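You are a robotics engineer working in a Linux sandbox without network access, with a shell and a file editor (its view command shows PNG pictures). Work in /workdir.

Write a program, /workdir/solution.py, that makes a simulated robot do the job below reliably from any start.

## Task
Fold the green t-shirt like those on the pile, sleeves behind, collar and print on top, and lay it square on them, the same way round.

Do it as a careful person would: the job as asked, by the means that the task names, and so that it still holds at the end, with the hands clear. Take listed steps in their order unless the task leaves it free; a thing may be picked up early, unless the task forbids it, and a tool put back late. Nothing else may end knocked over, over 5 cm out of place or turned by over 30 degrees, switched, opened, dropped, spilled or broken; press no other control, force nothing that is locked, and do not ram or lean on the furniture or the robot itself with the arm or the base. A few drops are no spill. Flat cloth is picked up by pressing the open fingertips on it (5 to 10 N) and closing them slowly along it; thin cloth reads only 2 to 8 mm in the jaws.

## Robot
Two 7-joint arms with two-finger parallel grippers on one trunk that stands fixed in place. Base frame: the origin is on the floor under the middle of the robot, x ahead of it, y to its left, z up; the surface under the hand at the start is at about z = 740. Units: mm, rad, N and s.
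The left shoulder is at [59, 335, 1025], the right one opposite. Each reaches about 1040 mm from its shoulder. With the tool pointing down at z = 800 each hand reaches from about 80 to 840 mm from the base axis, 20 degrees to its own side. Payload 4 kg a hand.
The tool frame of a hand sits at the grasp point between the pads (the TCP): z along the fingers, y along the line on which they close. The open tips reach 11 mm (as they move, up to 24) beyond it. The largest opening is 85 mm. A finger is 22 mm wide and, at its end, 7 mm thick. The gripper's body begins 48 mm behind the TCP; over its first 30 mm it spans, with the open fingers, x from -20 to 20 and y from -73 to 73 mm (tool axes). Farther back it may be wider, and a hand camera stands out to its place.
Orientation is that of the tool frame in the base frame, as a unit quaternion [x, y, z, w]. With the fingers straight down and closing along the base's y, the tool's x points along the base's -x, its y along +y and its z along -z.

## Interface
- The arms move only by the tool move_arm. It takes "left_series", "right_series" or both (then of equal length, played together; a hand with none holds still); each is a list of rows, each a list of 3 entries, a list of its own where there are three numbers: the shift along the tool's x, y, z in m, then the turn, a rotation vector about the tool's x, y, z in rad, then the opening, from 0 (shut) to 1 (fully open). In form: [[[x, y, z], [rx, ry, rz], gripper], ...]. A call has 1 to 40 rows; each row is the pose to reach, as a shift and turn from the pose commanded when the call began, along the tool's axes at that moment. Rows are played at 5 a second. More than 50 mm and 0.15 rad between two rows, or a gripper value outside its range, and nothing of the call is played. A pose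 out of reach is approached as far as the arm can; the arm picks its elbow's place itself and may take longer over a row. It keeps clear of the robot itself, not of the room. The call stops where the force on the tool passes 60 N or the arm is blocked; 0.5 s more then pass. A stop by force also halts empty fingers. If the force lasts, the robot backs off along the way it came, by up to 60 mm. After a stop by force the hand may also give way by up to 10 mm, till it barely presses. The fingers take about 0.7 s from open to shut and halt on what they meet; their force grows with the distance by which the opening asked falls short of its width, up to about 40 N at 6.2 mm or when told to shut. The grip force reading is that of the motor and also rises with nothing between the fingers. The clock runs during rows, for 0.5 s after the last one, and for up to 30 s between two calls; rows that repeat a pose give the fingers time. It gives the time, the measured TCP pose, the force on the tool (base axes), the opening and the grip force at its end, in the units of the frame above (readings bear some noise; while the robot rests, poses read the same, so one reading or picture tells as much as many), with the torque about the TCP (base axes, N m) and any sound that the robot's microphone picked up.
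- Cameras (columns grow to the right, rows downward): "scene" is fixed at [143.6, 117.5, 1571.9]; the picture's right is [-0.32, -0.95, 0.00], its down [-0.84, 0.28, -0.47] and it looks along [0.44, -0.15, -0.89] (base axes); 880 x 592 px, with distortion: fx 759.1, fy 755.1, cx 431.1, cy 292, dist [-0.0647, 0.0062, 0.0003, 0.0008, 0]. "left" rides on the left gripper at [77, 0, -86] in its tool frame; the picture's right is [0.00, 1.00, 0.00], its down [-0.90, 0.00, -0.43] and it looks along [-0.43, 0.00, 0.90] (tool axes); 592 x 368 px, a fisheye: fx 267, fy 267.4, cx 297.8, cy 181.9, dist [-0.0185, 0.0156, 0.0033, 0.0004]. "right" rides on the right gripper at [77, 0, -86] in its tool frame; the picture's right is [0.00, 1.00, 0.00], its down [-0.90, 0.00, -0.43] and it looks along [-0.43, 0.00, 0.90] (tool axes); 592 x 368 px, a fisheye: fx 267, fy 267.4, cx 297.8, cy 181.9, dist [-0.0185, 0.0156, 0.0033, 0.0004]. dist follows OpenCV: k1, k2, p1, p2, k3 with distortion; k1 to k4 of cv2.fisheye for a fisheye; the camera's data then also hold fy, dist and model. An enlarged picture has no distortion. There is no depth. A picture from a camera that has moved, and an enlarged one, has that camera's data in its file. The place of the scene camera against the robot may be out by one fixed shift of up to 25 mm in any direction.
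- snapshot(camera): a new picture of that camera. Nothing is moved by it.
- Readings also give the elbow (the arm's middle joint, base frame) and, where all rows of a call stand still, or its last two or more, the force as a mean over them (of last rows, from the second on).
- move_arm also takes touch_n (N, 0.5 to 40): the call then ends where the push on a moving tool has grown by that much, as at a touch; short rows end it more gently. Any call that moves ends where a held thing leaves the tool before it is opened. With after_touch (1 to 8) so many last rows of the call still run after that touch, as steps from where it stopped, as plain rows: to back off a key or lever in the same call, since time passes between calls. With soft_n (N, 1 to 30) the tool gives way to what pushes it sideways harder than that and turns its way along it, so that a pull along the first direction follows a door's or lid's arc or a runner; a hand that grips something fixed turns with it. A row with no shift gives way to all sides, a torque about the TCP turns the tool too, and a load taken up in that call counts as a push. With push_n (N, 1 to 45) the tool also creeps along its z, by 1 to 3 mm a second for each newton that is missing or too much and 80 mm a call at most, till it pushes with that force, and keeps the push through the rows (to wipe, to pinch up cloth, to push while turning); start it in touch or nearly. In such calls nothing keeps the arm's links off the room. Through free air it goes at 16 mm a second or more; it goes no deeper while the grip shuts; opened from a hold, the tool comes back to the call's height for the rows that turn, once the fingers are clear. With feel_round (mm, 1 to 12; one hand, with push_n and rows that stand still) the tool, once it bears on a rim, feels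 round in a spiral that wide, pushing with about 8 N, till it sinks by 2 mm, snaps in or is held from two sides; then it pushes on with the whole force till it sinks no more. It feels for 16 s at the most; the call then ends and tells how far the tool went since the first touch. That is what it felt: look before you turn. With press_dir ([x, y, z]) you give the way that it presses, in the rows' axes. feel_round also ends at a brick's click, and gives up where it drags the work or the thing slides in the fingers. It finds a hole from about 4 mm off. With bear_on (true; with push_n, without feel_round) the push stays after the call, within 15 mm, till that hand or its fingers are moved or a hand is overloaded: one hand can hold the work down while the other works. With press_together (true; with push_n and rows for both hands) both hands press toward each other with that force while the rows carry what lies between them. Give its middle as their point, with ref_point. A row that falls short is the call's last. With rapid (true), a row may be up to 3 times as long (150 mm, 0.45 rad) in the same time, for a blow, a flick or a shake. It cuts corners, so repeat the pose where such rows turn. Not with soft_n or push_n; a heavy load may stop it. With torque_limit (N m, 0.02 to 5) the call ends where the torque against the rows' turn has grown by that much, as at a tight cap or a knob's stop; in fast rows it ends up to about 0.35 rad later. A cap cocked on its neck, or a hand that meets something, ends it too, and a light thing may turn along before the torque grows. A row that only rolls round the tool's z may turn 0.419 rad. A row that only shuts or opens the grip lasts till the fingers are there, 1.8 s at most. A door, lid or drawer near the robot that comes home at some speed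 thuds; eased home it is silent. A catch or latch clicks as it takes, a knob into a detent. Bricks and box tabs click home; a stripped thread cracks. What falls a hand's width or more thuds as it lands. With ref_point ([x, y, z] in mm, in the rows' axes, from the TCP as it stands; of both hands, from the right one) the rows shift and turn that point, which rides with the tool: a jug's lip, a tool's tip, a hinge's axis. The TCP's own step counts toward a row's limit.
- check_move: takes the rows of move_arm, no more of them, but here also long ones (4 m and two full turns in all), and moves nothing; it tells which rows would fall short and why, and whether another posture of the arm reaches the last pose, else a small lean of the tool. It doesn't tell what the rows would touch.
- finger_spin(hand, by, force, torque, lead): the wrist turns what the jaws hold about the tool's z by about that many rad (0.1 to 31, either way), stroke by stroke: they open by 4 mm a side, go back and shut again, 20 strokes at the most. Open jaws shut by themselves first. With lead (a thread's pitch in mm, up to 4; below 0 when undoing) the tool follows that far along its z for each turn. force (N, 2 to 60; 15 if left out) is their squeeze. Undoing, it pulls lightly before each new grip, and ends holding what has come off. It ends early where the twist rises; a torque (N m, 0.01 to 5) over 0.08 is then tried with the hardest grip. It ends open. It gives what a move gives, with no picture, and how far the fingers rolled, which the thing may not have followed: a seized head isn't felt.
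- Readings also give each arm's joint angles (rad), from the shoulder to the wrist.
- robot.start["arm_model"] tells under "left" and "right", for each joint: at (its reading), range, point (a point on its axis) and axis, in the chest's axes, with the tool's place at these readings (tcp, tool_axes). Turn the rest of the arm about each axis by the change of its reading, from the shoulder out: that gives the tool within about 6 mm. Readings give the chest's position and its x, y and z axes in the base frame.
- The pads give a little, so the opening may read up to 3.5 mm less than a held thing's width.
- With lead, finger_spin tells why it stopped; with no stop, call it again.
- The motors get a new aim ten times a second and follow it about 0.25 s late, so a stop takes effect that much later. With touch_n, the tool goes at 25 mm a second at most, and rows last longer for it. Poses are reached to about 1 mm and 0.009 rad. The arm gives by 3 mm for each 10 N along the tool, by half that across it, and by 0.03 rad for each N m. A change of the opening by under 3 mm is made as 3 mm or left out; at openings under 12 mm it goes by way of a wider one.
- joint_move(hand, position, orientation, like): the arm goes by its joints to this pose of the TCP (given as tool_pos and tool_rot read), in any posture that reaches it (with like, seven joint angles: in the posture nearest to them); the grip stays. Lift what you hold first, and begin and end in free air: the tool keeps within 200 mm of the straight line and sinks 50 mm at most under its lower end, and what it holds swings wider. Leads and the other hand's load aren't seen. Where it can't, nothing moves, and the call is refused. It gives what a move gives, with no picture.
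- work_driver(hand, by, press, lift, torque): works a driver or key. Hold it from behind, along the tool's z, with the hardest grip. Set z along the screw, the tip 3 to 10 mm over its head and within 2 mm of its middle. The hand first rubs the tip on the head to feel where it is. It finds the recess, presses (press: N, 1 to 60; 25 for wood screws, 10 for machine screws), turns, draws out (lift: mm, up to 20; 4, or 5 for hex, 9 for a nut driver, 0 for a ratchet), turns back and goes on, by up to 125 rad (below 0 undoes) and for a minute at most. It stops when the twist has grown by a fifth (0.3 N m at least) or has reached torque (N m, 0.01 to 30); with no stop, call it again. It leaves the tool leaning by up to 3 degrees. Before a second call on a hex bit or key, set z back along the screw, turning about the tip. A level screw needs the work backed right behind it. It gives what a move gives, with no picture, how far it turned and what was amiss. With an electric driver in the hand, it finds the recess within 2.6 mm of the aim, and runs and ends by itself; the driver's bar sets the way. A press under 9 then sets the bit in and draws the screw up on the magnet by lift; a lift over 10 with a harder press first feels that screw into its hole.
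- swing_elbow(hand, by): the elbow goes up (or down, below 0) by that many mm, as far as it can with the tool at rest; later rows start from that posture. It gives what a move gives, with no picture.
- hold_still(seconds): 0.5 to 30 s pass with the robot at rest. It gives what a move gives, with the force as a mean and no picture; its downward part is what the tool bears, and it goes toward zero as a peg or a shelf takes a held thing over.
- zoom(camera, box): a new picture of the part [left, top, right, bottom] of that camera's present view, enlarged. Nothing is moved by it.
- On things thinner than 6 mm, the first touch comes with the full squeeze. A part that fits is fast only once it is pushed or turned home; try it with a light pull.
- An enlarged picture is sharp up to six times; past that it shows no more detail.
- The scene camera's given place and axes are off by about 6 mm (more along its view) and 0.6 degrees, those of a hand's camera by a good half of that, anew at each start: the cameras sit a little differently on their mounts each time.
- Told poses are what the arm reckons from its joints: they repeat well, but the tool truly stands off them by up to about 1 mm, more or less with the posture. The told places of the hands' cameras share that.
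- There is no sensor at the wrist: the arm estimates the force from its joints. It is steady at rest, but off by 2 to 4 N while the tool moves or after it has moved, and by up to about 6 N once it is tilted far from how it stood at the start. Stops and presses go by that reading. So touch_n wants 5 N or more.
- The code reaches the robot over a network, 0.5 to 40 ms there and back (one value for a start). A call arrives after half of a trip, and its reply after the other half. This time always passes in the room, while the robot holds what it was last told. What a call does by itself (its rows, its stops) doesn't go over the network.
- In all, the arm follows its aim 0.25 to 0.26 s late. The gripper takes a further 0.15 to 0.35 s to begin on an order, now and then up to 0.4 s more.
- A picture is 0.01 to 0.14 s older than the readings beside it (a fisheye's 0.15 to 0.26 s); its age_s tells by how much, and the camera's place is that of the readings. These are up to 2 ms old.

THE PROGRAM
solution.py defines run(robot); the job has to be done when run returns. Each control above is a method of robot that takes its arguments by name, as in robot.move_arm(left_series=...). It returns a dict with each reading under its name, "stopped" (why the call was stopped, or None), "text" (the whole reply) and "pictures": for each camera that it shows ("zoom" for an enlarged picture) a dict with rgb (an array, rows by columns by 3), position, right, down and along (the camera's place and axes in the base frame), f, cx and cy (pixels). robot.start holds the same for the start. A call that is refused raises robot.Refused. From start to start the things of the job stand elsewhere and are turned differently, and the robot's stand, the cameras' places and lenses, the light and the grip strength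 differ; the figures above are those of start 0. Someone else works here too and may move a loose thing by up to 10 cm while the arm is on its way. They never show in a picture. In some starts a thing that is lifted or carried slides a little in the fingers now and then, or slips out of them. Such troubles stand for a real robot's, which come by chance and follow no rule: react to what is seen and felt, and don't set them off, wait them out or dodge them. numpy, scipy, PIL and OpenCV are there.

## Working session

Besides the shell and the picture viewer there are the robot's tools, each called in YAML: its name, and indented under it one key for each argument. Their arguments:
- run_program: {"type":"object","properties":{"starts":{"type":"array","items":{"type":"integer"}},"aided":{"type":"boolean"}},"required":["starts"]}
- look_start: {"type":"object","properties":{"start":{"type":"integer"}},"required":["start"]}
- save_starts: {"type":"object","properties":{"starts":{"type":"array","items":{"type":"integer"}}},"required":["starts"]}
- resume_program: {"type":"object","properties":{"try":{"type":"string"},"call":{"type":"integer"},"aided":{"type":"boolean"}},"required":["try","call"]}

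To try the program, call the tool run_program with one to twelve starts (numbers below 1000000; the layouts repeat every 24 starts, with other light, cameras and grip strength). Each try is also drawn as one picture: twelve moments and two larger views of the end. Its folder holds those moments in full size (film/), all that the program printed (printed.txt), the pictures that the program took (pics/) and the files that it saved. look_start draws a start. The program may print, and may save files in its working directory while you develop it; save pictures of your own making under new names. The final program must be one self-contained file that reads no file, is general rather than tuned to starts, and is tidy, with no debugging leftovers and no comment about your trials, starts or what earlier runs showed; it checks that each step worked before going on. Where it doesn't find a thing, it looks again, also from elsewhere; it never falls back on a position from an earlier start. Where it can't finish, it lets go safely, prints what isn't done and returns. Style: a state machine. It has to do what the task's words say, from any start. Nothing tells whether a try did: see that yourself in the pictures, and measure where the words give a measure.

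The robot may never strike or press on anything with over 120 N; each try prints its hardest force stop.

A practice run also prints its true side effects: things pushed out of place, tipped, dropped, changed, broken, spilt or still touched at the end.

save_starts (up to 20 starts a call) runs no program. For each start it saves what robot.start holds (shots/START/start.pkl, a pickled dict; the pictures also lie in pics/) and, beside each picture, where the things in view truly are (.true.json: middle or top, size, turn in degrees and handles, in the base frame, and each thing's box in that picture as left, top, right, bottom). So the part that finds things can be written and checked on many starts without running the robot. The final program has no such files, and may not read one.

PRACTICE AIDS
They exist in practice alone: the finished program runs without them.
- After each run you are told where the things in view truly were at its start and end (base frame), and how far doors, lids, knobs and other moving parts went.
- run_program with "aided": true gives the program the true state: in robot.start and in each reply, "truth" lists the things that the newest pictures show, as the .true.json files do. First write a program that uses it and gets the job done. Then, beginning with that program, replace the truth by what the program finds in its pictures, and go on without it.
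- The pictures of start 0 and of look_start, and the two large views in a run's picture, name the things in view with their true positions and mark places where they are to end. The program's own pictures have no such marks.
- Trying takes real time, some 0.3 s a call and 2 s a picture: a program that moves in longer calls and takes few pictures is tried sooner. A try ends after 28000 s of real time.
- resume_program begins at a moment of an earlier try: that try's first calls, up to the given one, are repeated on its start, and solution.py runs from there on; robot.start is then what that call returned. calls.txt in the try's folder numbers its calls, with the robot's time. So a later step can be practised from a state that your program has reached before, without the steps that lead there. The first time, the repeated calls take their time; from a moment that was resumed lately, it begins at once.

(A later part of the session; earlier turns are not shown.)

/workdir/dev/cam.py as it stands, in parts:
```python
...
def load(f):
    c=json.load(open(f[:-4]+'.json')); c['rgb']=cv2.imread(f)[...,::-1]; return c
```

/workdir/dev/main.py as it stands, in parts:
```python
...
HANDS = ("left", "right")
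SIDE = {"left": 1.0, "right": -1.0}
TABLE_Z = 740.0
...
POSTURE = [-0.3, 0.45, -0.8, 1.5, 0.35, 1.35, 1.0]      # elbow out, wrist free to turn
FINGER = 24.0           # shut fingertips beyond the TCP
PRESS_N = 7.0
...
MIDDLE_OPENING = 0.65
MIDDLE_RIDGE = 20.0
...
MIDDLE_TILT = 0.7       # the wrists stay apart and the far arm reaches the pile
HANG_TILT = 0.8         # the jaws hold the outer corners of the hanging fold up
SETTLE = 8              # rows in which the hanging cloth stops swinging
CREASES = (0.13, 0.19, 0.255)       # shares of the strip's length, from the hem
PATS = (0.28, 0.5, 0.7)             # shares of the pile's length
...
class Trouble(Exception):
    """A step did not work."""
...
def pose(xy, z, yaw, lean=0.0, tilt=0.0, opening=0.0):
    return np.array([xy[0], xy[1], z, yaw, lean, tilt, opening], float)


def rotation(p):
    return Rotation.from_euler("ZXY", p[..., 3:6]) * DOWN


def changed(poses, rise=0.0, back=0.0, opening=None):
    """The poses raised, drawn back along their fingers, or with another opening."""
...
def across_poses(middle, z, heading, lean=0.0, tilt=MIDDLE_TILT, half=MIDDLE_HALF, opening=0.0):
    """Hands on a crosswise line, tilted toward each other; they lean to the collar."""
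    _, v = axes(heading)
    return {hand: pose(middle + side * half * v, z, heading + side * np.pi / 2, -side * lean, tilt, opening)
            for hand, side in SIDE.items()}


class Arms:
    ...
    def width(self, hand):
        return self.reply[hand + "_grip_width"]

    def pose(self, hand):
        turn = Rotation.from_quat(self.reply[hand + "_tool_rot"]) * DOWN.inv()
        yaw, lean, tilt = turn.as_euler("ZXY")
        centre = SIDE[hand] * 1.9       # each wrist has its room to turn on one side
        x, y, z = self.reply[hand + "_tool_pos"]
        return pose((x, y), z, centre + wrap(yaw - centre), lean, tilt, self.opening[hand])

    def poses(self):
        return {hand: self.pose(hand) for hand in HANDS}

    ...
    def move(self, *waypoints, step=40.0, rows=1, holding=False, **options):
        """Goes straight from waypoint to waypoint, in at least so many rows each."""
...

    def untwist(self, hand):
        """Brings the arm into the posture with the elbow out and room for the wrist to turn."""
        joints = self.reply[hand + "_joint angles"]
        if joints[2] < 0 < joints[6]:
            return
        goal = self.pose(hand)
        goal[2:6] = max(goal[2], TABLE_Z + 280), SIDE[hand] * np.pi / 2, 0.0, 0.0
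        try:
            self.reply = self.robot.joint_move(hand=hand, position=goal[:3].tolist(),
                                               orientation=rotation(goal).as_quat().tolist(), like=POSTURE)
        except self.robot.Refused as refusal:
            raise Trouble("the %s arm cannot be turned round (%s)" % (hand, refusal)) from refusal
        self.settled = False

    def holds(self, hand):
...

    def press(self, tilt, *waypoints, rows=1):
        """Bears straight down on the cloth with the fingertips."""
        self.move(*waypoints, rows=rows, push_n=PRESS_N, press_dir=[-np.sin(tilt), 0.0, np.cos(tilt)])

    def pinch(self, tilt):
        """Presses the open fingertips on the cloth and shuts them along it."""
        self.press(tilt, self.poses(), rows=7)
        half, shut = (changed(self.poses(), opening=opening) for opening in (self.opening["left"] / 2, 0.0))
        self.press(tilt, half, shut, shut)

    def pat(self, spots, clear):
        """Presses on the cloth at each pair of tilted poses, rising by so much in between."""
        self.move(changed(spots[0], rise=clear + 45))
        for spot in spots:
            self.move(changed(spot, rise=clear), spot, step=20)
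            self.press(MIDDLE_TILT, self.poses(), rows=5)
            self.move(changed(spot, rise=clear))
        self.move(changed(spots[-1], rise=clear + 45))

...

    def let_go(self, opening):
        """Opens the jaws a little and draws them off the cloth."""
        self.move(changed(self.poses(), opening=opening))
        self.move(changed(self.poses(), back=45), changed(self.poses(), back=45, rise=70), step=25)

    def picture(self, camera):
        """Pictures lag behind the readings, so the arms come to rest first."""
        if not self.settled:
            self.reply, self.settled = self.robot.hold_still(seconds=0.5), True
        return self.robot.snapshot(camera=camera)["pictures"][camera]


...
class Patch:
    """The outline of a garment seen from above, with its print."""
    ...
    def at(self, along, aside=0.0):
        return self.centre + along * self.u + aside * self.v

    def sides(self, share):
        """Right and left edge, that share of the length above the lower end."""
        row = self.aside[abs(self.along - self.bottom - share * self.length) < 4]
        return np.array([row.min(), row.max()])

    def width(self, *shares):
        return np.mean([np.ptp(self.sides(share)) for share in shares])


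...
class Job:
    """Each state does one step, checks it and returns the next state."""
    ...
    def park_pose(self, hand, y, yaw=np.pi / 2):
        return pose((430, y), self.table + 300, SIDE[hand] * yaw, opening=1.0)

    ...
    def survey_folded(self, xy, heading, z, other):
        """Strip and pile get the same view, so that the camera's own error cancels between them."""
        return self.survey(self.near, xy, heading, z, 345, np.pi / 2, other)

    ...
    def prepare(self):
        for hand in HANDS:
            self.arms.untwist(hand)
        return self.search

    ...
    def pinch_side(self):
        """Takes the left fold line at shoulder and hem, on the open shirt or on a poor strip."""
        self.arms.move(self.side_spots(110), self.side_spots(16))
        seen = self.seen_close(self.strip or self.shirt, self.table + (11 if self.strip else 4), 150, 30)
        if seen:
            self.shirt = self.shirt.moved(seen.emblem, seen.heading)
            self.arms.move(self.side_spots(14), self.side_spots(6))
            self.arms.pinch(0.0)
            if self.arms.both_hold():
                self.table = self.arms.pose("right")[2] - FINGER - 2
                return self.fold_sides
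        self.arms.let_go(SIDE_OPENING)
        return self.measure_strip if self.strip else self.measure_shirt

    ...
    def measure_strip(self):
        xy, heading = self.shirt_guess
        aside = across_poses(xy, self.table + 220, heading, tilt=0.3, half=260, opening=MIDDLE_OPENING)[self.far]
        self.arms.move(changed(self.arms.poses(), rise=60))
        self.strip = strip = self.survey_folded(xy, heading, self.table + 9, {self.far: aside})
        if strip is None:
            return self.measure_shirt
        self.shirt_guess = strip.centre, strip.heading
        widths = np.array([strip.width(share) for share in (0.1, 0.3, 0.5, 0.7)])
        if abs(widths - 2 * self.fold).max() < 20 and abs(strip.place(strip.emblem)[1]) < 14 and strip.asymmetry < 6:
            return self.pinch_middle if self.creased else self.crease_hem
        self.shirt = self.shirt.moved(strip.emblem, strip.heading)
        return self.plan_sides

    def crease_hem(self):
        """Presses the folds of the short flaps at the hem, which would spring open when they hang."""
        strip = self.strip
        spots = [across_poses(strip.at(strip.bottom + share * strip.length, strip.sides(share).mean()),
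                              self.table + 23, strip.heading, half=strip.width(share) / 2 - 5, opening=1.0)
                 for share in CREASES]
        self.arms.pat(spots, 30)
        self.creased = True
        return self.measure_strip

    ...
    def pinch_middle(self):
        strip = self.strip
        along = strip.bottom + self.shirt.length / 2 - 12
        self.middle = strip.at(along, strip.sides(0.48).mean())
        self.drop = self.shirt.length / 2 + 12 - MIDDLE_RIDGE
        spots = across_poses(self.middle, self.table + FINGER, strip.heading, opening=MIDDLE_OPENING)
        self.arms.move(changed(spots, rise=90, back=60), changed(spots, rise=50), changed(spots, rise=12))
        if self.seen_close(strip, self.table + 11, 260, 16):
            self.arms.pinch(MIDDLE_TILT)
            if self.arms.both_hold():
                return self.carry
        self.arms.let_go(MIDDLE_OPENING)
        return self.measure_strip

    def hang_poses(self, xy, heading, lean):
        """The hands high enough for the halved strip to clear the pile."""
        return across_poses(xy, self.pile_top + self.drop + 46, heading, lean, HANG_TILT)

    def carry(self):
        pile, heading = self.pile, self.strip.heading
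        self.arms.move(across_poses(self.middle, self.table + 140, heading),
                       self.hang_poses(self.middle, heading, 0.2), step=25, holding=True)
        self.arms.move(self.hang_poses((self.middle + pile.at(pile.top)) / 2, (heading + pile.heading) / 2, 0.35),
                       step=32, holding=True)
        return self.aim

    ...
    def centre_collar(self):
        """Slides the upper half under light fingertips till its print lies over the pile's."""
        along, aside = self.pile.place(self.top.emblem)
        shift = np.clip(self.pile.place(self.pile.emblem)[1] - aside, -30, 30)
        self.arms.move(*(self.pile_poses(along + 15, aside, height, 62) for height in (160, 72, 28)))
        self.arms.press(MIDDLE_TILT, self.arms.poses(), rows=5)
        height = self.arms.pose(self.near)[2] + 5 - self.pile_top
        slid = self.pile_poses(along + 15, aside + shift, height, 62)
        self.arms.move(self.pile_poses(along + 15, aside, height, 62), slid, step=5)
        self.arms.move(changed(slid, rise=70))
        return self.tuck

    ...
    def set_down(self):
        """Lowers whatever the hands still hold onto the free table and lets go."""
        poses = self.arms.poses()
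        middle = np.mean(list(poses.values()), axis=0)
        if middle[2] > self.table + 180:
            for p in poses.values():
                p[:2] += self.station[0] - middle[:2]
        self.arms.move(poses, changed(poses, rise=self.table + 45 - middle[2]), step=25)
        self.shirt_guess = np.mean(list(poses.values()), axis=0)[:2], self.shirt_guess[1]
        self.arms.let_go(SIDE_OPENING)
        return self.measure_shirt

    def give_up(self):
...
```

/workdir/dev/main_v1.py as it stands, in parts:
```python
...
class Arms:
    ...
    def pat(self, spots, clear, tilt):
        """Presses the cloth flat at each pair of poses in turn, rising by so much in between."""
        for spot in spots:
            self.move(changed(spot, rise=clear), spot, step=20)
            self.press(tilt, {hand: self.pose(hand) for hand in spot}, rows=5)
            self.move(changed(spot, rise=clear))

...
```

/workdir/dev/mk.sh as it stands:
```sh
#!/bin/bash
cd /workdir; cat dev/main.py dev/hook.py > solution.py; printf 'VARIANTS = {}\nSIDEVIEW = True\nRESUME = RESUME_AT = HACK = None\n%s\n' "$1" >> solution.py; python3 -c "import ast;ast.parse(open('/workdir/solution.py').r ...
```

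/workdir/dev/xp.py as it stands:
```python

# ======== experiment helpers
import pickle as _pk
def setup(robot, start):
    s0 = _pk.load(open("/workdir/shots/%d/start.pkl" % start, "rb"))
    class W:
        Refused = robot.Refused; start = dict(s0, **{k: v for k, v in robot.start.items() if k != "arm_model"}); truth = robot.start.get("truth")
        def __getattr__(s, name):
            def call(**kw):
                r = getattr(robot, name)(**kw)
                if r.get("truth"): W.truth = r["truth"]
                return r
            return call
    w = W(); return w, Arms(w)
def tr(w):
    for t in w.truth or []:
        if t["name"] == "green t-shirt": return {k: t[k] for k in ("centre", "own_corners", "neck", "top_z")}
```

View /workdir/pics/o.png

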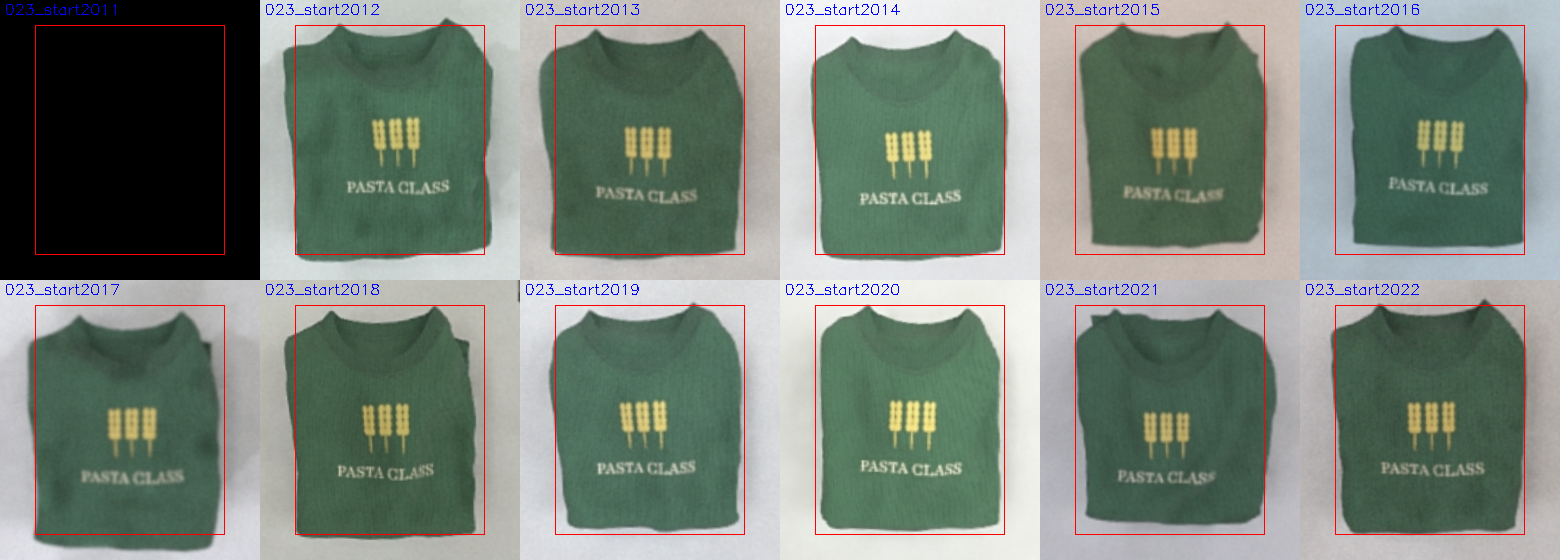

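```bash
cd /workdir; python3 - <<'E'
import glob,re,numpy as np
for d in sorted(glob.glob('/workdir/runs/023*')):
    print(d[-4:],[l.strip() for l in open(d+'/notes.txt') if l.startswith('plan')])
    rows=[];st=None
    for l in open(d+'/joints.txt'):
        if l.startswith('=='): st=l.split()[1]; rows.append([st]); continue
        rows[-1].append(l.strip())
    for r in rows:
        if r[0] in('fold_sides','measure_strip','crease_hem','pinch_middle','aim','lay','inspect','pat') and len(r)>1: print('   %-14s'%r[0],r[-1].split(' el ')[0].split('] [')[0].replace(' ',''), r[-1].split(' el ')[1].split('] [')[0].replace(' ',''))
E
```

```text
2011 ['plan (array([500.,   0.]), 0.9) tilt 0.0 fold 88.9']
   fold_sides     26[-0.52,0.53,-0.7,2.15,-0.2,0.07,-0.72 [240,440,1389
   measure_strip  28[-0.57,-0.23,-0.93,2.31,-0.42,0.71,0.59 [-28,283,1434
   crease_hem     41[-1.85,-0.59,-2.63,2.39,0.21,-0.48,-0.5 [108,98,1373
   measure_strip  43[-2.14,0.14,-2.71,2.33,0.04,0.63,0.09 [16,366,1442
   pinch_middle   51[-2.09,-0.91,-2.47,2.31,-2.54,0.85,2.42 [213,31,1280
2012 ['plan (array([500.,  30.]), 0.9) tilt 0.0 fold 93.2']
   fold_sides     26[-0.65,0.56,-0.76,2.15,-0.14,0.09,-0.7 [229,469,1384
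   measure_strip  28[-1.6,0.27,-2.2,2.35,0.31,0.66,-0.12 [42,436,1432
   crease_hem     41[0.1,0.94,-1.18,2.48,2.21,1.13,-2.16 [396,304,1276
   measure_strip  43[-0.9,0.77,-2.08,2.33,0.93,1.12,-0.93 [228,565,1331
   pinch_middle   51[-0.24,1.34,-1.2,2.33,2.44,1.13,-1.73 [454,435,1128
   aim            54[0.47,1.07,-1.41,1.18,1.58,0.85,-0.05 [391,175,1233
   lay            60[0.6,1.09,-1.37,1.6,1.7,0.92,-0.74 [371,131,1227
   inspect        62[-0.12,0.92,-1.71,1.43,0.94,1.78,0.14 [388,382,1283
   pat            81[0.39,1.31,-1.52,1.28,1.39,0.91,-0.13 [439,189,1141
   inspect        83[-0.12,0.93,-1.72,1.43,0.94,1.77,0.15 [389,384,1282
2013 ['plan (array([560.,  60.]), 0.75) tilt 0.5 fold 91.0']
   fold_sides     27[0.78,0.65,0.85,2.2,0.82,-0.48,-2.05 [250,154,1356
   measure_strip  29[0.57,0.01,0.55,2.21,2.81,-0.73,-2.13 [71,330,1445
   crease_hem     42[0.91,0.58,0.55,2.46,0.76,-0.71,-0.52 [209,149,1374
   measure_strip  44[0.7,0.01,0.65,2.21,2.82,-0.73,-2.15 [70,330,1446
   pinch_middle   52[0.55,0.83,0.37,2.2,0.83,-0.77,-0.43 [330,170,1306
   aim            55[1.01,0.58,0.15,1.4,2.4,-0.34,-1.7 [187,138,1377
   lay            61[1.32,0.52,0.17,1.81,2.07,-0.18,-1.72 [117,126,1388
   inspect        63[1.09,0.34,0.84,1.57,2.88,-1.35,-1.78 [133,206,1420
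   pat            86[1.04,0.73,0.32,1.49,1.99,-0.7,-1.61 [208,90,1337
   inspect        88[1.05,0.33,0.77,1.57,2.92,-1.35,-1.82 [136,212,1422
2014 ['plan (array([500.,  30.]), 0.9) tilt 0.0 fold 89.9']
   fold_sides     26[-0.63,0.55,-0.74,2.15,-0.27,0.1,-0.57 [230,463,1386
   measure_strip  28[-0.62,-0.26,-0.83,2.34,-0.47,0.76,0.76 [-35,272,1431
   crease_hem     41[-1.89,-0.57,-2.6,2.47,0.26,-0.55,-0.51 [117,105,1376
   measure_strip  43[-2.2,0.2,-2.66,2.37,0.05,0.64,0.17 [0,383,1438
   pinch_middle   51[-2.11,-0.95,-2.37,2.37,-2.48,0.97,2.39 [224,26,1266
   aim            54[-2.03,-0.78,-2.63,1.09,-1.03,0.62,1.52 [177,56,1322
   lay            60[-1.64,-0.73,-2.48,1.55,-1.3,0.56,1.52 [63,46,1336
   inspect        62[-1.94,-0.5,-2.07,1.45,-0.44,1.44,1.44 [120,130,1391
   pat            81[-2.02,-0.94,-2.47,1.15,-1.31,0.99,1.43 [194,14,1268
   inspect        83[-1.93,-0.52,-2.04,1.44,-0.46,1.47,1.46 [121,123,1386
2015 ['plan (array([520.,   0.]), 0.75) tilt 0.0 fold 89.3']
   fold_sides     27[-0.57,0.7,-0.81,1.91,0.21,0.27,-0.94 [280,480,1350
   measure_strip  29[-1.12,0.38,-1.75,2.24,0.49,0.71,-0.1 [115,472,1418
   crease_hem     42[1.11,0.57,0.48,2.42,0.51,-0.58,-0.51 [169,126,1376
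   measure_strip  44[-1.0,0.54,-1.79,2.22,0.7,0.83,-0.33 [162,515,1389
   pinch_middle   52[0.58,0.8,0.17,2.22,0.58,-0.64,-0.28 [316,168,1317
   aim            55[0.56,0.87,-0.96,1.17,1.15,0.57,0.05 [334,167,1299
   lay            61[0.8,0.76,-0.75,1.58,1.25,0.44,-0.62 [266,129,1332
   inspect        63[-0.09,0.64,-1.25,1.42,0.61,1.51,0.44 [304,362,1367
   pat            82[0.48,1.05,-1.01,1.24,0.77,0.59,0.14 [384,169,1239
   inspect        84[-0.07,0.61,-1.19,1.42,0.56,1.49,0.47 [295,356,1373
2016 ['plan (array([520.,   0.]), 0.9) tilt 0.0 fold 87.8']
   fold_sides     23[-0.46,0.55,-0.65,2.09,-0.23,0.09,-0.71 [251,432,1386
   measure_strip  25[-0.5,-0.12,-0.92,2.28,-0.27,0.66,0.43 [8,311,1442
   crease_hem     38[0.49,0.66,-0.58,2.31,2.34,0.66,-2.46 [287,216,1360
   measure_strip  40[-0.33,-0.08,-0.83,2.26,-0.18,0.64,0.29 [20,324,1444
   pinch_middle   48[0.72,0.8,0.15,2.24,0.19,-0.63,-0.19 [293,135,1316
   aim            51[0.85,0.9,-0.34,0.84,0.23,0.52,0.69 [281,88,1288
   lay            57[1.07,0.77,-0.21,1.34,0.11,0.33,0.37 [205,77,1329
   inspect        59[0.55,0.43,-0.22,1.34,0.1,1.38,0.8 [212,244,1408
   pat            78[0.78,1.02,-0.36,0.89,-0.17,0.69,0.77 [319,83,1246
   inspect        80[0.55,0.43,-0.21,1.33,0.09,1.39,0.81 [212,243,1407
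2017 ['plan (array([500.,  30.]), 0.9) tilt 0.0 fold 90.6']
   fold_sides     26[-0.69,0.58,-0.82,2.14,0.28,0.11,-1.12 [230,478,1380
   measure_strip  28[-1.26,0.41,-2.06,2.35,0.58,0.76,-0.48 [95,491,1412
   crease_hem     41[0.37,0.72,-0.81,2.44,2.28,0.88,-2.44 [317,238,1345
   measure_strip  43[-1.16,0.41,-2.07,2.35,0.63,0.79,-0.66 [111,486,1413
   pinch_middle   51[-0.07,1.12,-0.95,2.34,2.53,0.99,-2.07 [435,365,1212
   aim            54[0.5,0.95,-1.17,1.22,1.4,0.7,-0.07 [361,176,1276
   lay            60[0.65,0.92,-1.12,1.61,1.56,0.7,-0.77 [329,136,1284
   inspect        62[-0.14,0.8,-1.53,1.44,0.8,1.64,0.27 [351,384,1324
   pat            81[0.42,1.13,-1.22,1.3,1.09,0.69,-0.07 [410,185,1209
   inspect        83[-0.14,0.74,-1.45,1.43,0.74,1.59,0.32 [336,380,1339
2018 ['plan (array([520.,  30.]), 0.9) tilt 0.0 fold 89.8']
   fold_sides     26[-0.58,0.56,-0.69,2.08,-0.25,0.14,-0.61 [242,457,1382
   measure_strip  28[-0.69,-0.19,-0.91,2.32,-0.43,0.71,0.74 [-11,282,1437
   crease_hem     41[0.37,0.67,-0.68,2.43,2.42,0.75,-2.5 [302,243,1358
   measure_strip  43[-0.52,-0.19,-0.79,2.32,-0.38,0.7,0.64 [-16,295,1437
   pinch_middle   51[0.44,0.8,-0.11,2.32,0.05,-0.66,0.13 [334,205,1318
   aim            54[0.72,0.85,-0.33,0.92,0.03,0.5,0.92 [302,127,1303
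   lay            60[0.92,0.71,-0.25,1.48,-0.09,0.26,0.65 [230,118,1346
   inspect        62[0.49,0.34,-0.13,1.46,0.04,1.34,0.95 [186,268,1421
   pat            85[0.63,0.99,-0.4,0.96,-0.21,0.71,0.9 [347,127,1257
   inspect        87[0.42,0.35,-0.24,1.46,0.09,1.34,0.92 [192,277,1421
2019 ['plan (array([500.,   0.]), 0.75) tilt 0.0 fold 89.4']
   fold_sides     26[-0.52,0.62,-0.71,2.0,-0.14,0.21,-0.62 [265,457,1370
   measure_strip  28[-1.44,0.22,-1.92,2.28,0.16,0.66,0.25 [57,416,1437
   crease_hem     41[1.08,0.55,0.33,2.48,0.26,-0.58,-0.32 [168,138,1383
   measure_strip  43[-1.22,0.37,-1.89,2.29,0.47,0.71,-0.15 [97,472,1420
   pinch_middle   51[0.54,0.8,0.02,2.3,0.32,-0.68,-0.04 [322,178,1317
   aim            54[0.67,0.76,-0.63,1.22,0.76,0.41,0.25 [290,157,1332
   lay            60[1.07,0.64,-0.28,1.62,0.59,0.2,-0.14 [185,114,1363
   inspect        62[0.12,0.43,-0.72,1.44,0.29,1.38,0.72 [232,316,1409
   pat            81[0.6,0.91,-0.65,1.28,0.21,0.48,0.5 [335,149,1288
   inspect        83[0.17,0.4,-0.62,1.45,0.23,1.36,0.78 [220,309,1414
2020 ['plan (array([500.,  30.]), 0.9) tilt 0.0 fold 89.5']
   fold_sides     23[-0.67,0.57,-0.79,2.14,0.09,0.09,-0.93 [231,473,1382
   measure_strip  25[-1.42,0.33,-2.11,2.34,0.44,0.71,-0.3 [66,463,1424
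   crease_hem     38[0.43,0.66,-0.67,2.45,2.39,0.78,-2.54 [293,230,1361
   measure_strip  40[-0.22,-0.2,-0.57,2.36,-0.32,0.69,0.52 [-27,317,1436
   pinch_middle   48[0.43,0.8,-0.16,2.36,-0.02,-0.71,0.18 [336,208,1318
   aim            51[1.01,0.66,0.06,1.24,-0.42,0.35,1.1 [202,112,1356
   lay            57[1.33,0.61,0.14,1.64,-0.64,0.21,0.96 [124,96,1369
   inspect        59[0.94,0.36,0.5,1.48,-0.17,1.35,1.14 [153,213,1418
   pat            78[0.99,0.8,0.13,1.32,-0.91,0.62,1.27 [231,81,1318
   inspect        80[0.95,0.36,0.53,1.48,-0.18,1.36,1.16 [153,211,1418
   pat            103[0.98,0.8,0.12,1.31,-0.88,0.62,1.25 [233,82,1317
   inspect        105[0.94,0.36,0.51,1.48,-0.18,1.36,1.16 [153,213,1418
2021 ['plan (array([500.,   0.]), 0.75) tilt 0.0 fold 88.4']
   fold_sides     23[-0.47,0.6,-0.62,1.99,-0.39,0.24,-0.39 [265,441,1375
   measure_strip  25[-0.56,-0.11,-0.81,2.29,-0.37,0.7,0.83 [12,308,1442
   crease_hem     38[0.85,0.54,0.06,2.46,0.08,-0.56,-0.06 [206,172,1386
   measure_strip  40[-0.89,-0.14,-1.08,2.27,-0.45,0.74,0.93 [13,287,1441
   pinch_middle   48[0.23,0.84,-0.35,2.26,0.04,-0.58,0.41 [366,264,1306
   aim            51[0.76,0.72,-0.44,1.21,0.46,0.36,0.45 [264,145,1343
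   lay            57[1.12,0.64,-0.18,1.61,0.28,0.19,0.14 [173,108,1364
   inspect        59[0.31,0.38,-0.42,1.44,0.16,1.36,0.84 [208,288,1416
   pat            82[0.64,0.89,-0.57,1.27,0.07,0.48,0.61 [325,141,1292
   inspect        84[0.27,0.38,-0.48,1.45,0.18,1.35,0.82 [211,295,1416
2022 ['plan (array([560.,  60.]), 0.75) tilt 0.5 fold 91.0']
   fold_sides     23[0.81,0.67,0.9,2.2,0.84,-0.51,-2.09 [250,144,1351
   measure_strip  25[0.68,0.01,0.65,2.21,2.82,-0.74,-2.13 [70,330,1446
   crease_hem     38[0.93,0.6,0.6,2.45,0.83,-0.74,-0.56 [209,142,1371
   measure_strip  40[1.13,0.04,1.16,2.2,2.76,-0.76,-2.02 [77,315,1445
   pinch_middle   48[0.45,0.82,0.26,2.18,0.86,-0.71,-0.38 [341,201,1310
   aim            51[0.92,0.66,0.12,1.25,2.44,-0.43,-1.72 [221,128,1357
   lay            57[1.15,0.57,0.07,1.72,2.16,-0.23,-1.72 [158,125,1379
   inspect        59[1.0,0.32,0.69,1.56,2.94,-1.34,-1.87 [138,220,1423
   pat            82[0.93,0.81,0.26,1.32,2.09,-0.76,-1.68 [246,89,1315
   inspect        84[0.98,0.32,0.67,1.55,2.94,-1.35,-1.86 [141,221,1423
```

```bash
cd /workdir; cat > dev/e10.py <<'E'

import pickle
def run(robot):
    w, A = setup(robot, 19)
    name, d, a = pickle.load(open("/workdir/runs/023_start2011/state_045.pkl", "rb"))
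    job = Job(w); job.arms = A
    for k, v in d.items():
        if isinstance(v, tuple) and isinstance(v[0], str):
            p = Patch.__new__(Patch); vars(p).update(v[1]); v = p
        setattr(job, k, v)
    vars(A).update(a)
    J = lambda: print([np.round(A.reply[h + "_joint angles"], 2).tolist() for h in HANDS], round(A.reply["time"], 1))
    strip, pile = job.strip, job.pile
    job.middle = strip.at(strip.bottom + job.shirt.length / 2 - 12, strip.sides(0.48).mean())
    job.drop = job.shirt.length / 2 + 12 - MIDDLE_RIDGE
    spots = across_poses(job.middle, job.table + FINGER, strip.heading, opening=MIDDLE_OPENING)
    way = [changed(spots, rise=90, back=60), changed(spots, rise=12), job.hang_poses(job.middle, strip.heading, 0.2),
           job.hang_poses((job.middle + pile.at(pile.top)) / 2, (strip.heading + pile.heading) / 2, 0.35), job.hang_poses(pile.at(pile.top), pile.heading, 0.5)]
    def check():
        series = {}
        for hand in HANDS:
            path = np.array([x[hand] for x in way]); now = A.pose(hand); back = rotation(now).inv()
            series[hand + "_series"] = [[s.tolist(), t.tolist(), 0.5] for s, t in zip(back.apply(path[:, :3] - now[:3]) / 1000, (back * rotation(path)).as_rotvec())]
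        r = robot.check_move(**series)
        print({k: v for k, v in r.items() if k != "pictures"})
    J(); check()
    def jm(p, like):
        try:
            A.reply = robot.joint_move(hand="left", position=p[:3].tolist(), orientation=rotation(p).as_quat().tolist(), like=like); print(A.reply["text"][:0], A.pose("left").round(2)); J()
        except robot.Refused as e: print("refused", e)
    jm(A.pose("left"), [0.3, 0.6, -0.3, 2, 0, 0, 0]); check()
    jm(pose((540, 380), 940, strip.heading + np.pi / 2), [0, 0.6, -0.5, 2, 0, 1, 0]); check()
    A.move(way[0]); J(); A.move(way[1]); J()
    for x in way[2:]: A.move(x); J()
E
cat dev/main.py dev/xp.py dev/e10.py > solution.py
```

```text
(no output)
```

resume_program:
  try: "023_start2011"
  call: 45

```text
start 2011: the program ran to its end; ended at 104 s after 10 calls; force stops 0; side effects: none; picture: runs/024_start2011/film.png
truly, at the start (base frame, mm): green t-shirt middle [519.0, 43.0, 742.0], its own corners (two of the hem, then the upper outer ends) [[307.0, 234.0, 742.0], [271.0, -97.0, 742.0], [606.0, -220.0, 743.0], [660.0, 282.0, 743.0]], the middle of its top edge [721.0, 21.0, 742.0], 100% lying open; folded green t-shirt middle [421.0, -449.0, 792.0], turned -90.0 degrees; folded green t-shirt middle [427.0, -455.0, 771.0], turned -89.0 degrees; folded green t-shirt middle [430.0, -451.0, 750.0], turned -91.0 degrees
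truly, at the end (base frame, mm): green t-shirt middle [507.0, 11.0, 747.0], its own corners (two of the hem, then the upper outer ends) [[348.0, -157.0, 742.0], [384.0, -180.0, 742.0], [529.0, 129.0, 741.0], [619.0, 62.0, 745.0]], the middle of its top edge [631.0, 165.0, 742.0], 53% lying open; folded green t-shirt middle [421.0, -449.0, 792.0], turned -90.0 degrees; folded green t-shirt middle [427.0, -455.0, 771.0], turned -89.0 degrees; folded green t-shirt middle [430.0, -451.0, 750.0], turned -91.0 degrees
[[-2.14, 0.14, -2.71, 2.33, 0.04, 0.63, 0.09], [0.04, 0.9, -1.04, 1.0, 0.53, 1.58, 1.6]] 81.1
{'stopped': None, 'text': 'every row is in reach', 'every row is in reach': ''}
 [2.907e+02 1.569e+02 9.600e+02 2.470e+00 0.000e+00 2.900e-01 6.500e-01]
[[0.3, -0.13, -0.28, 2.33, -0.11, 0.65, 0.17], [0.04, 0.9, -1.04, 1.0, 0.53, 1.58, 1.6]] 88.8
{'stopped': None, 'text': 'every row is in reach', 'every row is in reach': ''}
 [ 5.401e+02  3.803e+02  9.400e+02  2.470e+00  0.000e+00 -0.000e+00
  6.500e-01]
[[-0.48, 0.59, -0.61, 1.52, 0.36, 1.15, 0.48], [0.04, 0.9, -1.04, 1.0, 0.53, 1.58, 1.6]] 91.5
{'stopped': None, 'text': 'every row is in reach', 'every row is in reach': ''}
[[0.53, 0.35, -0.11, 2.37, -0.0, -0.28, 0.06], [-0.05, 1.27, -1.13, 0.75, 0.38, 1.7, 1.83]] 94.8
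[[0.56, 0.78, -0.09, 2.31, -0.05, -0.64, 0.12], [-0.07, 1.41, -1.07, 0.96, 0.42, 1.42, 1.85]] 96.2
[[2.1, 0.14, 1.5, 2.12, -0.06, 0.2, 0.15], [-0.13, 1.1, -1.31, 0.79, 0.23, 1.72, 1.78]] 99.1
[[1.24, 0.42, 0.48, 1.66, -0.46, 0.27, 0.76], [-0.9, 1.01, -1.44, 1.32, 0.16, 1.4, 1.85]] 101.7
[[1.02, 0.84, 0.15, 0.9, -0.48, 0.53, 1.11], [-1.4, 1.05, -1.48, 1.35, 0.17, 1.31, 1.97]] 104.2
```

```bash
cd /workdir; python3 - <<'E'
import glob,re,numpy as np
for d in sorted(glob.glob('/workdir/runs/023*')):
    print(d[-4:],[l.strip() for l in open(d+'/notes.txt') if l.startswith('plan')])
    rows=[];st=None
    for l in open(d+'/joints.txt'):
        if l.startswith('=='): st=l.split()[1]; rows.append([st]); continue
        rows[-1].append(l.strip())
    for r in rows:
        if r[0] in('measure_shirt','pinch_side') and len(r)>1: print('   %-14s'%r[0],r[-1].split(' el ')[0].replace(' ',''))
        if r[0] in('fold_sides',) and len(r)>1:
            for x in r[1:3]: print('   %-14s'%r[0],x.split(' el ')[0].replace(' ',''))
E
```

```text
2011 ['plan (array([500.,   0.]), 0.9) tilt 0.0 fold 88.9']
   measure_shirt  13[0.6,0.28,-0.14,1.08,0.17,1.61,-0.63][-0.55,0.21,-0.34,1.65,0.07,1.29,0.19]
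   pinch_side     22[0.3,1.19,-0.08,0.73,0.08,1.22,-0.26][0.85,0.92,-0.4,1.46,0.44,0.84,-1.51]
   fold_sides     23[0.19,0.34,0.01,1.28,-0.12,1.31,-1.06][0.35,0.1,-0.64,1.59,0.31,1.5,-0.12]
   fold_sides     24[-0.37,0.84,-0.58,2.14,-0.16,-0.23,-0.68][1.08,0.75,-0.23,2.16,1.07,0.84,-1.34]
2012 ['plan (array([500.,  30.]), 0.9) tilt 0.0 fold 93.2']
   measure_shirt  13[0.71,0.39,-0.13,0.92,0.23,1.72,-1.02][-0.64,0.23,-0.47,1.64,0.11,1.3,0.15]
   pinch_side     22[0.21,0.99,-0.08,1.19,0.08,0.96,-0.55][0.78,0.82,-0.51,1.78,0.6,0.7,-1.37]
   fold_sides     23[0.11,0.33,-0.03,1.27,-0.12,1.33,-1.02][0.34,0.18,-0.75,1.52,0.37,1.55,-0.21]
   fold_sides     24[-0.48,0.85,-0.61,2.15,-0.1,-0.22,-0.65][1.02,0.8,-0.36,2.06,1.06,0.96,-1.33]
2013 ['plan (array([560.,  60.]), 0.75) tilt 0.5 fold 91.0']
   measure_shirt  14[0.25,0.27,-0.58,1.14,0.31,1.63,-0.81][-0.53,0.22,-0.32,1.65,0.07,1.29,0.19]
   pinch_side     23[0.41,0.83,0.12,1.77,0.99,0.15,-1.41][0.89,0.9,-0.46,1.56,0.49,0.8,-1.43]
   fold_sides     24[0.11,0.38,-0.29,1.35,0.52,1.03,-1.35][0.53,0.39,-0.66,1.28,0.47,1.65,-0.41]
   fold_sides     25[0.72,1.0,0.82,2.12,0.59,-0.7,-2.0][0.98,0.9,-0.32,1.72,0.9,1.11,-1.13]
2014 ['plan (array([500.,  30.]), 0.9) tilt 0.0 fold 89.9']
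   measure_shirt  13[-0.26,0.2,0.01,1.66,-0.0,1.29,0.27][0.42,0.44,-0.68,0.92,0.44,1.72,-0.84]
   pinch_side     22[0.36,1.11,-0.03,0.92,0.03,1.12,-0.46][0.71,0.81,-0.51,1.81,0.59,0.68,-1.47]
   fold_sides     23[0.16,0.32,0.06,1.29,-0.16,1.32,-0.98][0.3,0.2,-0.83,1.53,0.39,1.54,-0.26]
   fold_sides     24[-0.49,0.86,-0.64,2.15,-0.22,-0.21,-0.52][0.98,0.8,-0.4,2.06,1.08,0.99,-1.33]
2015 ['plan (array([520.,   0.]), 0.75) tilt 0.0 fold 89.3']
   measure_shirt  14[0.24,0.24,-0.64,1.18,0.28,1.6,-0.7][-0.55,0.22,-0.35,1.65,0.08,1.29,0.18]
   pinch_side     23[0.11,1.1,-0.46,1.03,0.46,1.1,-0.44][0.94,0.95,-0.43,1.39,0.46,0.88,-1.61]
   fold_sides     24[-0.07,0.52,-0.46,1.04,0.1,1.41,-1.07][0.44,0.22,-0.66,1.48,0.36,1.59,-0.36]
   fold_sides     25[-0.39,0.9,-0.6,1.92,0.28,0.0,-0.95][1.01,0.81,-0.31,1.98,0.94,0.99,-1.28]
2016 ['plan (array([520.,   0.]), 0.9) tilt 0.0 fold 87.8']
   measure_shirt  10[-0.27,0.2,-0.0,1.66,0.0,1.29,0.26][0.25,0.44,-0.79,0.96,0.48,1.71,-0.85]
   pinch_side     19[0.4,1.26,-0.04,0.55,0.04,1.32,-0.45][0.55,0.83,-0.59,1.82,0.69,0.7,-1.51]
   fold_sides     20[0.21,0.39,0.04,1.21,-0.13,1.33,-1.06][0.04,0.23,-1.04,1.57,0.44,1.52,-0.2]
   fold_sides     21[-0.35,0.85,-0.57,2.09,-0.18,-0.2,-0.66][0.81,0.83,-0.52,2.12,1.21,1.04,-1.39]
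2017 ['plan (array([500.,  30.]), 0.9) tilt 0.0 fold 90.6']
   measure_shirt  13[0.34,0.33,-0.57,1.06,0.33,1.65,-0.77][-0.76,0.25,-0.63,1.64,0.16,1.3,0.1]
   pinch_side     22[0.12,1.15,-0.44,0.92,0.44,1.15,-0.47][0.81,0.94,-0.52,1.47,0.56,0.87,-1.54]
   fold_sides     23[-0.16,0.37,-0.44,1.26,0.05,1.32,-1.15][0.29,0.21,-0.86,1.53,0.4,1.55,-0.26]
   fold_sides     24[-0.39,0.8,-0.49,2.15,0.3,-0.21,-1.09][0.98,0.82,-0.42,2.06,1.09,1.0,-1.35]
2018 ['plan (array([520.,  30.]), 0.9) tilt 0.0 fold 89.8']
   measure_shirt  13[0.6,0.38,-0.09,0.94,0.19,1.68,-0.77][-0.35,0.2,-0.11,1.66,0.02,1.28,0.25]
   pinch_side     22[0.2,1.13,-0.06,0.86,0.06,1.15,-0.35][0.89,0.89,-0.29,1.48,0.32,0.8,-1.19]
   fold_sides     23[0.12,0.38,0.0,1.22,-0.14,1.34,-0.99][0.59,0.18,-0.41,1.5,0.32,1.51,-0.13]
   fold_sides     24[-0.46,0.86,-0.61,2.09,-0.2,-0.16,-0.56][1.19,0.76,-0.04,2.04,0.91,0.78,-1.12]
2019 ['plan (array([500.,   0.]), 0.75) tilt 0.0 fold 89.4']
   measure_shirt  13[0.65,0.27,-0.25,1.11,0.25,1.68,-1.05][-0.49,0.21,-0.27,1.66,0.06,1.29,0.21]
   pinch_side     22[0.15,0.93,-0.12,1.35,0.13,0.87,-0.5][0.93,0.85,-0.43,1.64,0.49,0.75,-1.4]
   fold_sides     23[0.12,0.43,-0.11,1.16,-0.1,1.35,-0.96][0.48,0.18,-0.6,1.54,0.33,1.55,-0.35]
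   fold_sides     24[-0.39,0.88,-0.61,2.0,-0.09,-0.06,-0.59][1.09,0.8,-0.25,1.98,0.88,0.96,-1.28]
2020 ['plan (array([500.,  30.]), 0.9) tilt 0.0 fold 89.5']
   measure_shirt  10[0.46,0.33,-0.4,1.04,0.28,1.65,-0.75][-0.8,0.26,-0.68,1.64,0.17,1.3,0.09]
   pinch_side     19[0.18,1.15,-0.3,0.86,0.29,1.16,-0.37][0.79,0.96,-0.55,1.45,0.58,0.89,-1.56]
   fold_sides     20[-0.03,0.34,-0.23,1.27,-0.04,1.32,-1.08][0.26,0.22,-0.9,1.52,0.41,1.56,-0.28]
   fold_sides     21[-0.43,0.83,-0.55,2.15,0.12,-0.21,-0.89][0.94,0.82,-0.47,2.06,1.12,1.04,-1.36]
2021 ['plan (array([500.,   0.]), 0.75) tilt 0.0 fold 88.4']
   measure_shirt  10[0.71,0.29,-0.02,1.06,0.13,1.62,-0.65][-0.61,0.23,-0.44,1.64,0.1,1.3,0.16]
   pinch_side     19[0.34,1.11,-0.01,0.92,0.0,1.11,-0.26][0.84,0.89,-0.46,1.56,0.5,0.8,-1.58]
   fold_sides     20[0.22,0.42,0.08,1.15,-0.18,1.37,-0.89][0.43,0.19,-0.71,1.53,0.35,1.58,-0.4]
   fold_sides     21[-0.4,0.89,-0.62,1.99,-0.36,-0.04,-0.32][1.02,0.81,-0.35,2.0,0.94,1.01,-1.35]
2022 ['plan (array([560.,  60.]), 0.75) tilt 0.5 fold 91.0']
   measure_shirt  10[0.07,0.33,-0.7,1.08,0.34,1.62,-0.6][-0.35,0.2,-0.1,1.66,0.02,1.29,0.25]
   pinch_side     19[0.08,0.95,-0.25,1.49,0.87,0.29,-0.84][1.0,1.06,-0.25,1.05,0.26,1.04,-1.37]
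   fold_sides     20[0.11,0.39,-0.3,1.34,0.53,1.04,-1.36][0.67,0.36,-0.43,1.27,0.38,1.63,-0.33]
   fold_sides     21[0.75,1.01,0.85,2.13,0.6,-0.72,-2.04][1.1,0.87,-0.13,1.72,0.77,1.01,-1.03]
```

```bash
cd /workdir; python3 - <<'E'
s=open('dev/main.py').read()
def rep(a,b,n=1):
    global s
    assert s.count(a)==n,(a,s.count(a))
    s=s.replace(a,b)
rep('''CREASES = (0.13''','''CREASE_TILT = 0.45
CREASES = (0.13''')
rep('''    def untwist(self, hand):
        """Brings the arm into the posture with the elbow out and room for the wrist to turn."""
        joints = self.reply[hand + "_joint angles"]
        if joints[2] < 0 < joints[6]:
            return
        goal = self.pose(hand)
        goal[2:6] = max(goal[2], TABLE_Z + 280), SIDE[hand] * np.pi / 2, 0.0, 0.0
        try:
            self.reply = self.robot.joint_move(hand=hand, position=goal[:3].tolist(),
                                               orientation=rotation(goal).as_quat().tolist(), like=POSTURE)
        except self.robot.Refused as refusal:
            raise Trouble("the %s arm cannot be turned round (%s)" % (hand, refusal)) from refusal
        self.settled = False
''','''    def joints(self, hand):
        return np.array(self.reply[hand + "_joint angles"])

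    def unwind(self, hand, goal):
        """Goes by the joints to a pose in free air, with the elbow out and room for the wrist to turn."""
        try:
            self.reply = self.robot.joint_move(hand=hand, position=goal[:3].tolist(),
                                               orientation=rotation(goal).as_quat().tolist(), like=POSTURE)
        except self.robot.Refused as refusal:
            raise Trouble("the %s arm cannot be turned round (%s)" % (hand, refusal)) from refusal
        self.settled = False
''')
rep('''    def press(self, tilt, *waypoints, rows=1):
        """Bears straight down on the cloth with the fingertips."""
''','''    def press(self, *waypoints, rows=1):
        """Bears down on the cloth with the fingertips."""
        tilt = min(p[5] for p in waypoints[0].values())
''')
rep('''    def pinch(self, tilt):''','''    def pinch(self):''')
rep("self.press(tilt, self.poses(), rows=7)","self.press(self.poses(), rows=7)")
rep("self.press(tilt, half, shut, shut)","self.press(half, shut, shut)")
rep("            self.press(MIDDLE_TILT, self.poses(), rows=5)","            self.press(self.poses(), rows=5)")
rep("self.arms.press(MIDDLE_TILT, self.arms.poses(), rows=5)","self.arms.press(self.arms.poses(), rows=5)")
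rep("self.arms.pinch(0.0)","self.arms.pinch()")
rep("self.arms.pinch(MIDDLE_TILT)","self.arms.pinch()")
rep("at each pair of tilted poses","at each pair of poses")
rep('''    def let_go(self, opening):''','''    def lower(self, z):
        """Brings the hands down to that height or to a touch, as far as the arms can."""
        for _ in range(4):
            drop = min(p[2] for p in self.poses().values()) - z
            if drop > 5:
                self.move(changed(self.poses(), rise=-drop), step=20, touch_n=PRESS_N)
            if self.reply["stopped"]:
                return

    def let_go(self, opening):''')
rep('''        return pose((430, y), self.table + 300, SIDE[hand] * yaw, opening=1.0)''',
'''        """Out of the way, and far enough from the shoulder for the arm to keep its posture."""
        return pose((520, y), self.table + 240, SIDE[hand] * yaw, opening=1.0)''')
rep('''            self.arms.untwist(hand)
''','''            joints = self.arms.joints(hand)
            if not joints[2] < 0 < joints[6]:
                x, y, z = self.arms.pose(hand)[:3]
                self.arms.unwind(hand, pose((x, y), max(z, self.table + 280), SIDE[hand] * np.pi / 2))
''')
rep('''        aside = across_poses(xy, self.table + 220, heading, tilt=0.3, half=260, opening=MIDDLE_OPENING)[self.far]
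        self.arms.move(changed(self.arms.poses(), rise=60))
        self.strip = strip = self.survey_folded(xy, heading, self.table + 9, {self.far: aside})
        if strip is None:
            return self.measure_shirt
''','''        aside = self.park_pose(self.far, xy[1] + SIDE[self.far] * 370, np.pi / 2 + SIDE[self.far] * heading)
        self.arms.move(changed(self.arms.poses(), rise=60))
        self.strip = strip = self.survey_folded(xy, heading, self.table + 9, {self.far: aside})
        if abs(self.arms.joints(self.far)[::2]).max() > WOUND_UP:
            with contextlib.suppress(Trouble):
                self.arms.unwind(self.far, aside)
        if strip is None:
            return self.measure_shirt
''')
rep('''FINGER = 24.0 ''','''WOUND_UP = 1.9          # a rolling joint that is turned further may run into its end
FINGER = 24.0 ''')
rep('''                              self.table + 23, strip.heading, half=strip.width(share) / 2 - 5, opening=1.0)
''','''                              self.table + 23, strip.heading, 0.0, CREASE_TILT, strip.width(share) / 2 - 8, 1.0)
''')
rep('''        self.arms.move(across_poses(self.middle, self.table + 140, heading),
                       self.hang_poses(self.middle, heading, 0.2), step=25, holding=True)
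''','''        self.arms.move(across_poses(self.middle, self.table + 140, heading),
                       across_poses(self.middle, self.table + self.drop + 40, heading, 0.2, HANG_TILT),
                       step=25, holding=True)
''')
rep('''        middle = np.mean(list(poses.values()), axis=0)
        if middle[2] > self.table + 180:
            for p in poses.values():
                p[:2] += self.station[0] - middle[:2]
        self.arms.move(poses, changed(poses, rise=self.table + 45 - middle[2]), step=25)
        self.shirt_guess = np.mean(list(poses.values()), axis=0)[:2], self.shirt_guess[1]
''','''        middle = np.mean(list(poses.values()), axis=0)
        if middle[2] > self.table + 180:
            for p in poses.values():
                p[:2] += self.station[0] - middle[:2]
            with contextlib.suppress(Trouble):
                self.arms.move(poses, step=25)
        self.arms.lower(self.table + 45)
        self.shirt_guess = np.mean(list(self.arms.poses().values()), axis=0)[:2], self.shirt_guess[1]
''')
open('dev/main.py','w').write(s)
E
awk 'length>120{print FILENAME": "FNR": "length}' dev/main.py
cat > dev/jl.py <<'E'
import glob,re,numpy as np,sys
lim=np.array([3.054,2.199,3.054,2.531,3.054,2.042,3.054])
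for d in [d for r in sys.argv[1:] for d in sorted(glob.glob('/workdir/runs/%s*'%r))]:
    st=None; worst={}
    for l in open(d+'/joints.txt'):
        if l.startswith('=='): st=l.split()[1]; continue
        a=[np.array(eval(x)) for x in re.findall(r'\[.*?\]',l)[:2]]
        for h,q in zip('lr',a):
            m=lim-abs(q); m[3]=min(m[3],q[3]-0.035); m[1]=min(m[1],abs(q[1])+0.15)
            for j in range(7):
                if m[j]<(0.3 if j%2 else 0.8) and m[j]<worst.get(h+str(j+1),(9,))[0] and st not in('measure_pile','prepare'): worst[h+str(j+1)]=(round(float(m[j]),2),st,int(l.split()[0]))
    print(d.split('start')[-1],worst, 'jm',open(d+'/calls.txt').read().count('joint_move'))
E
dev/mk.sh 'SIDEVIEW=False'
```

```text
(no output)
```

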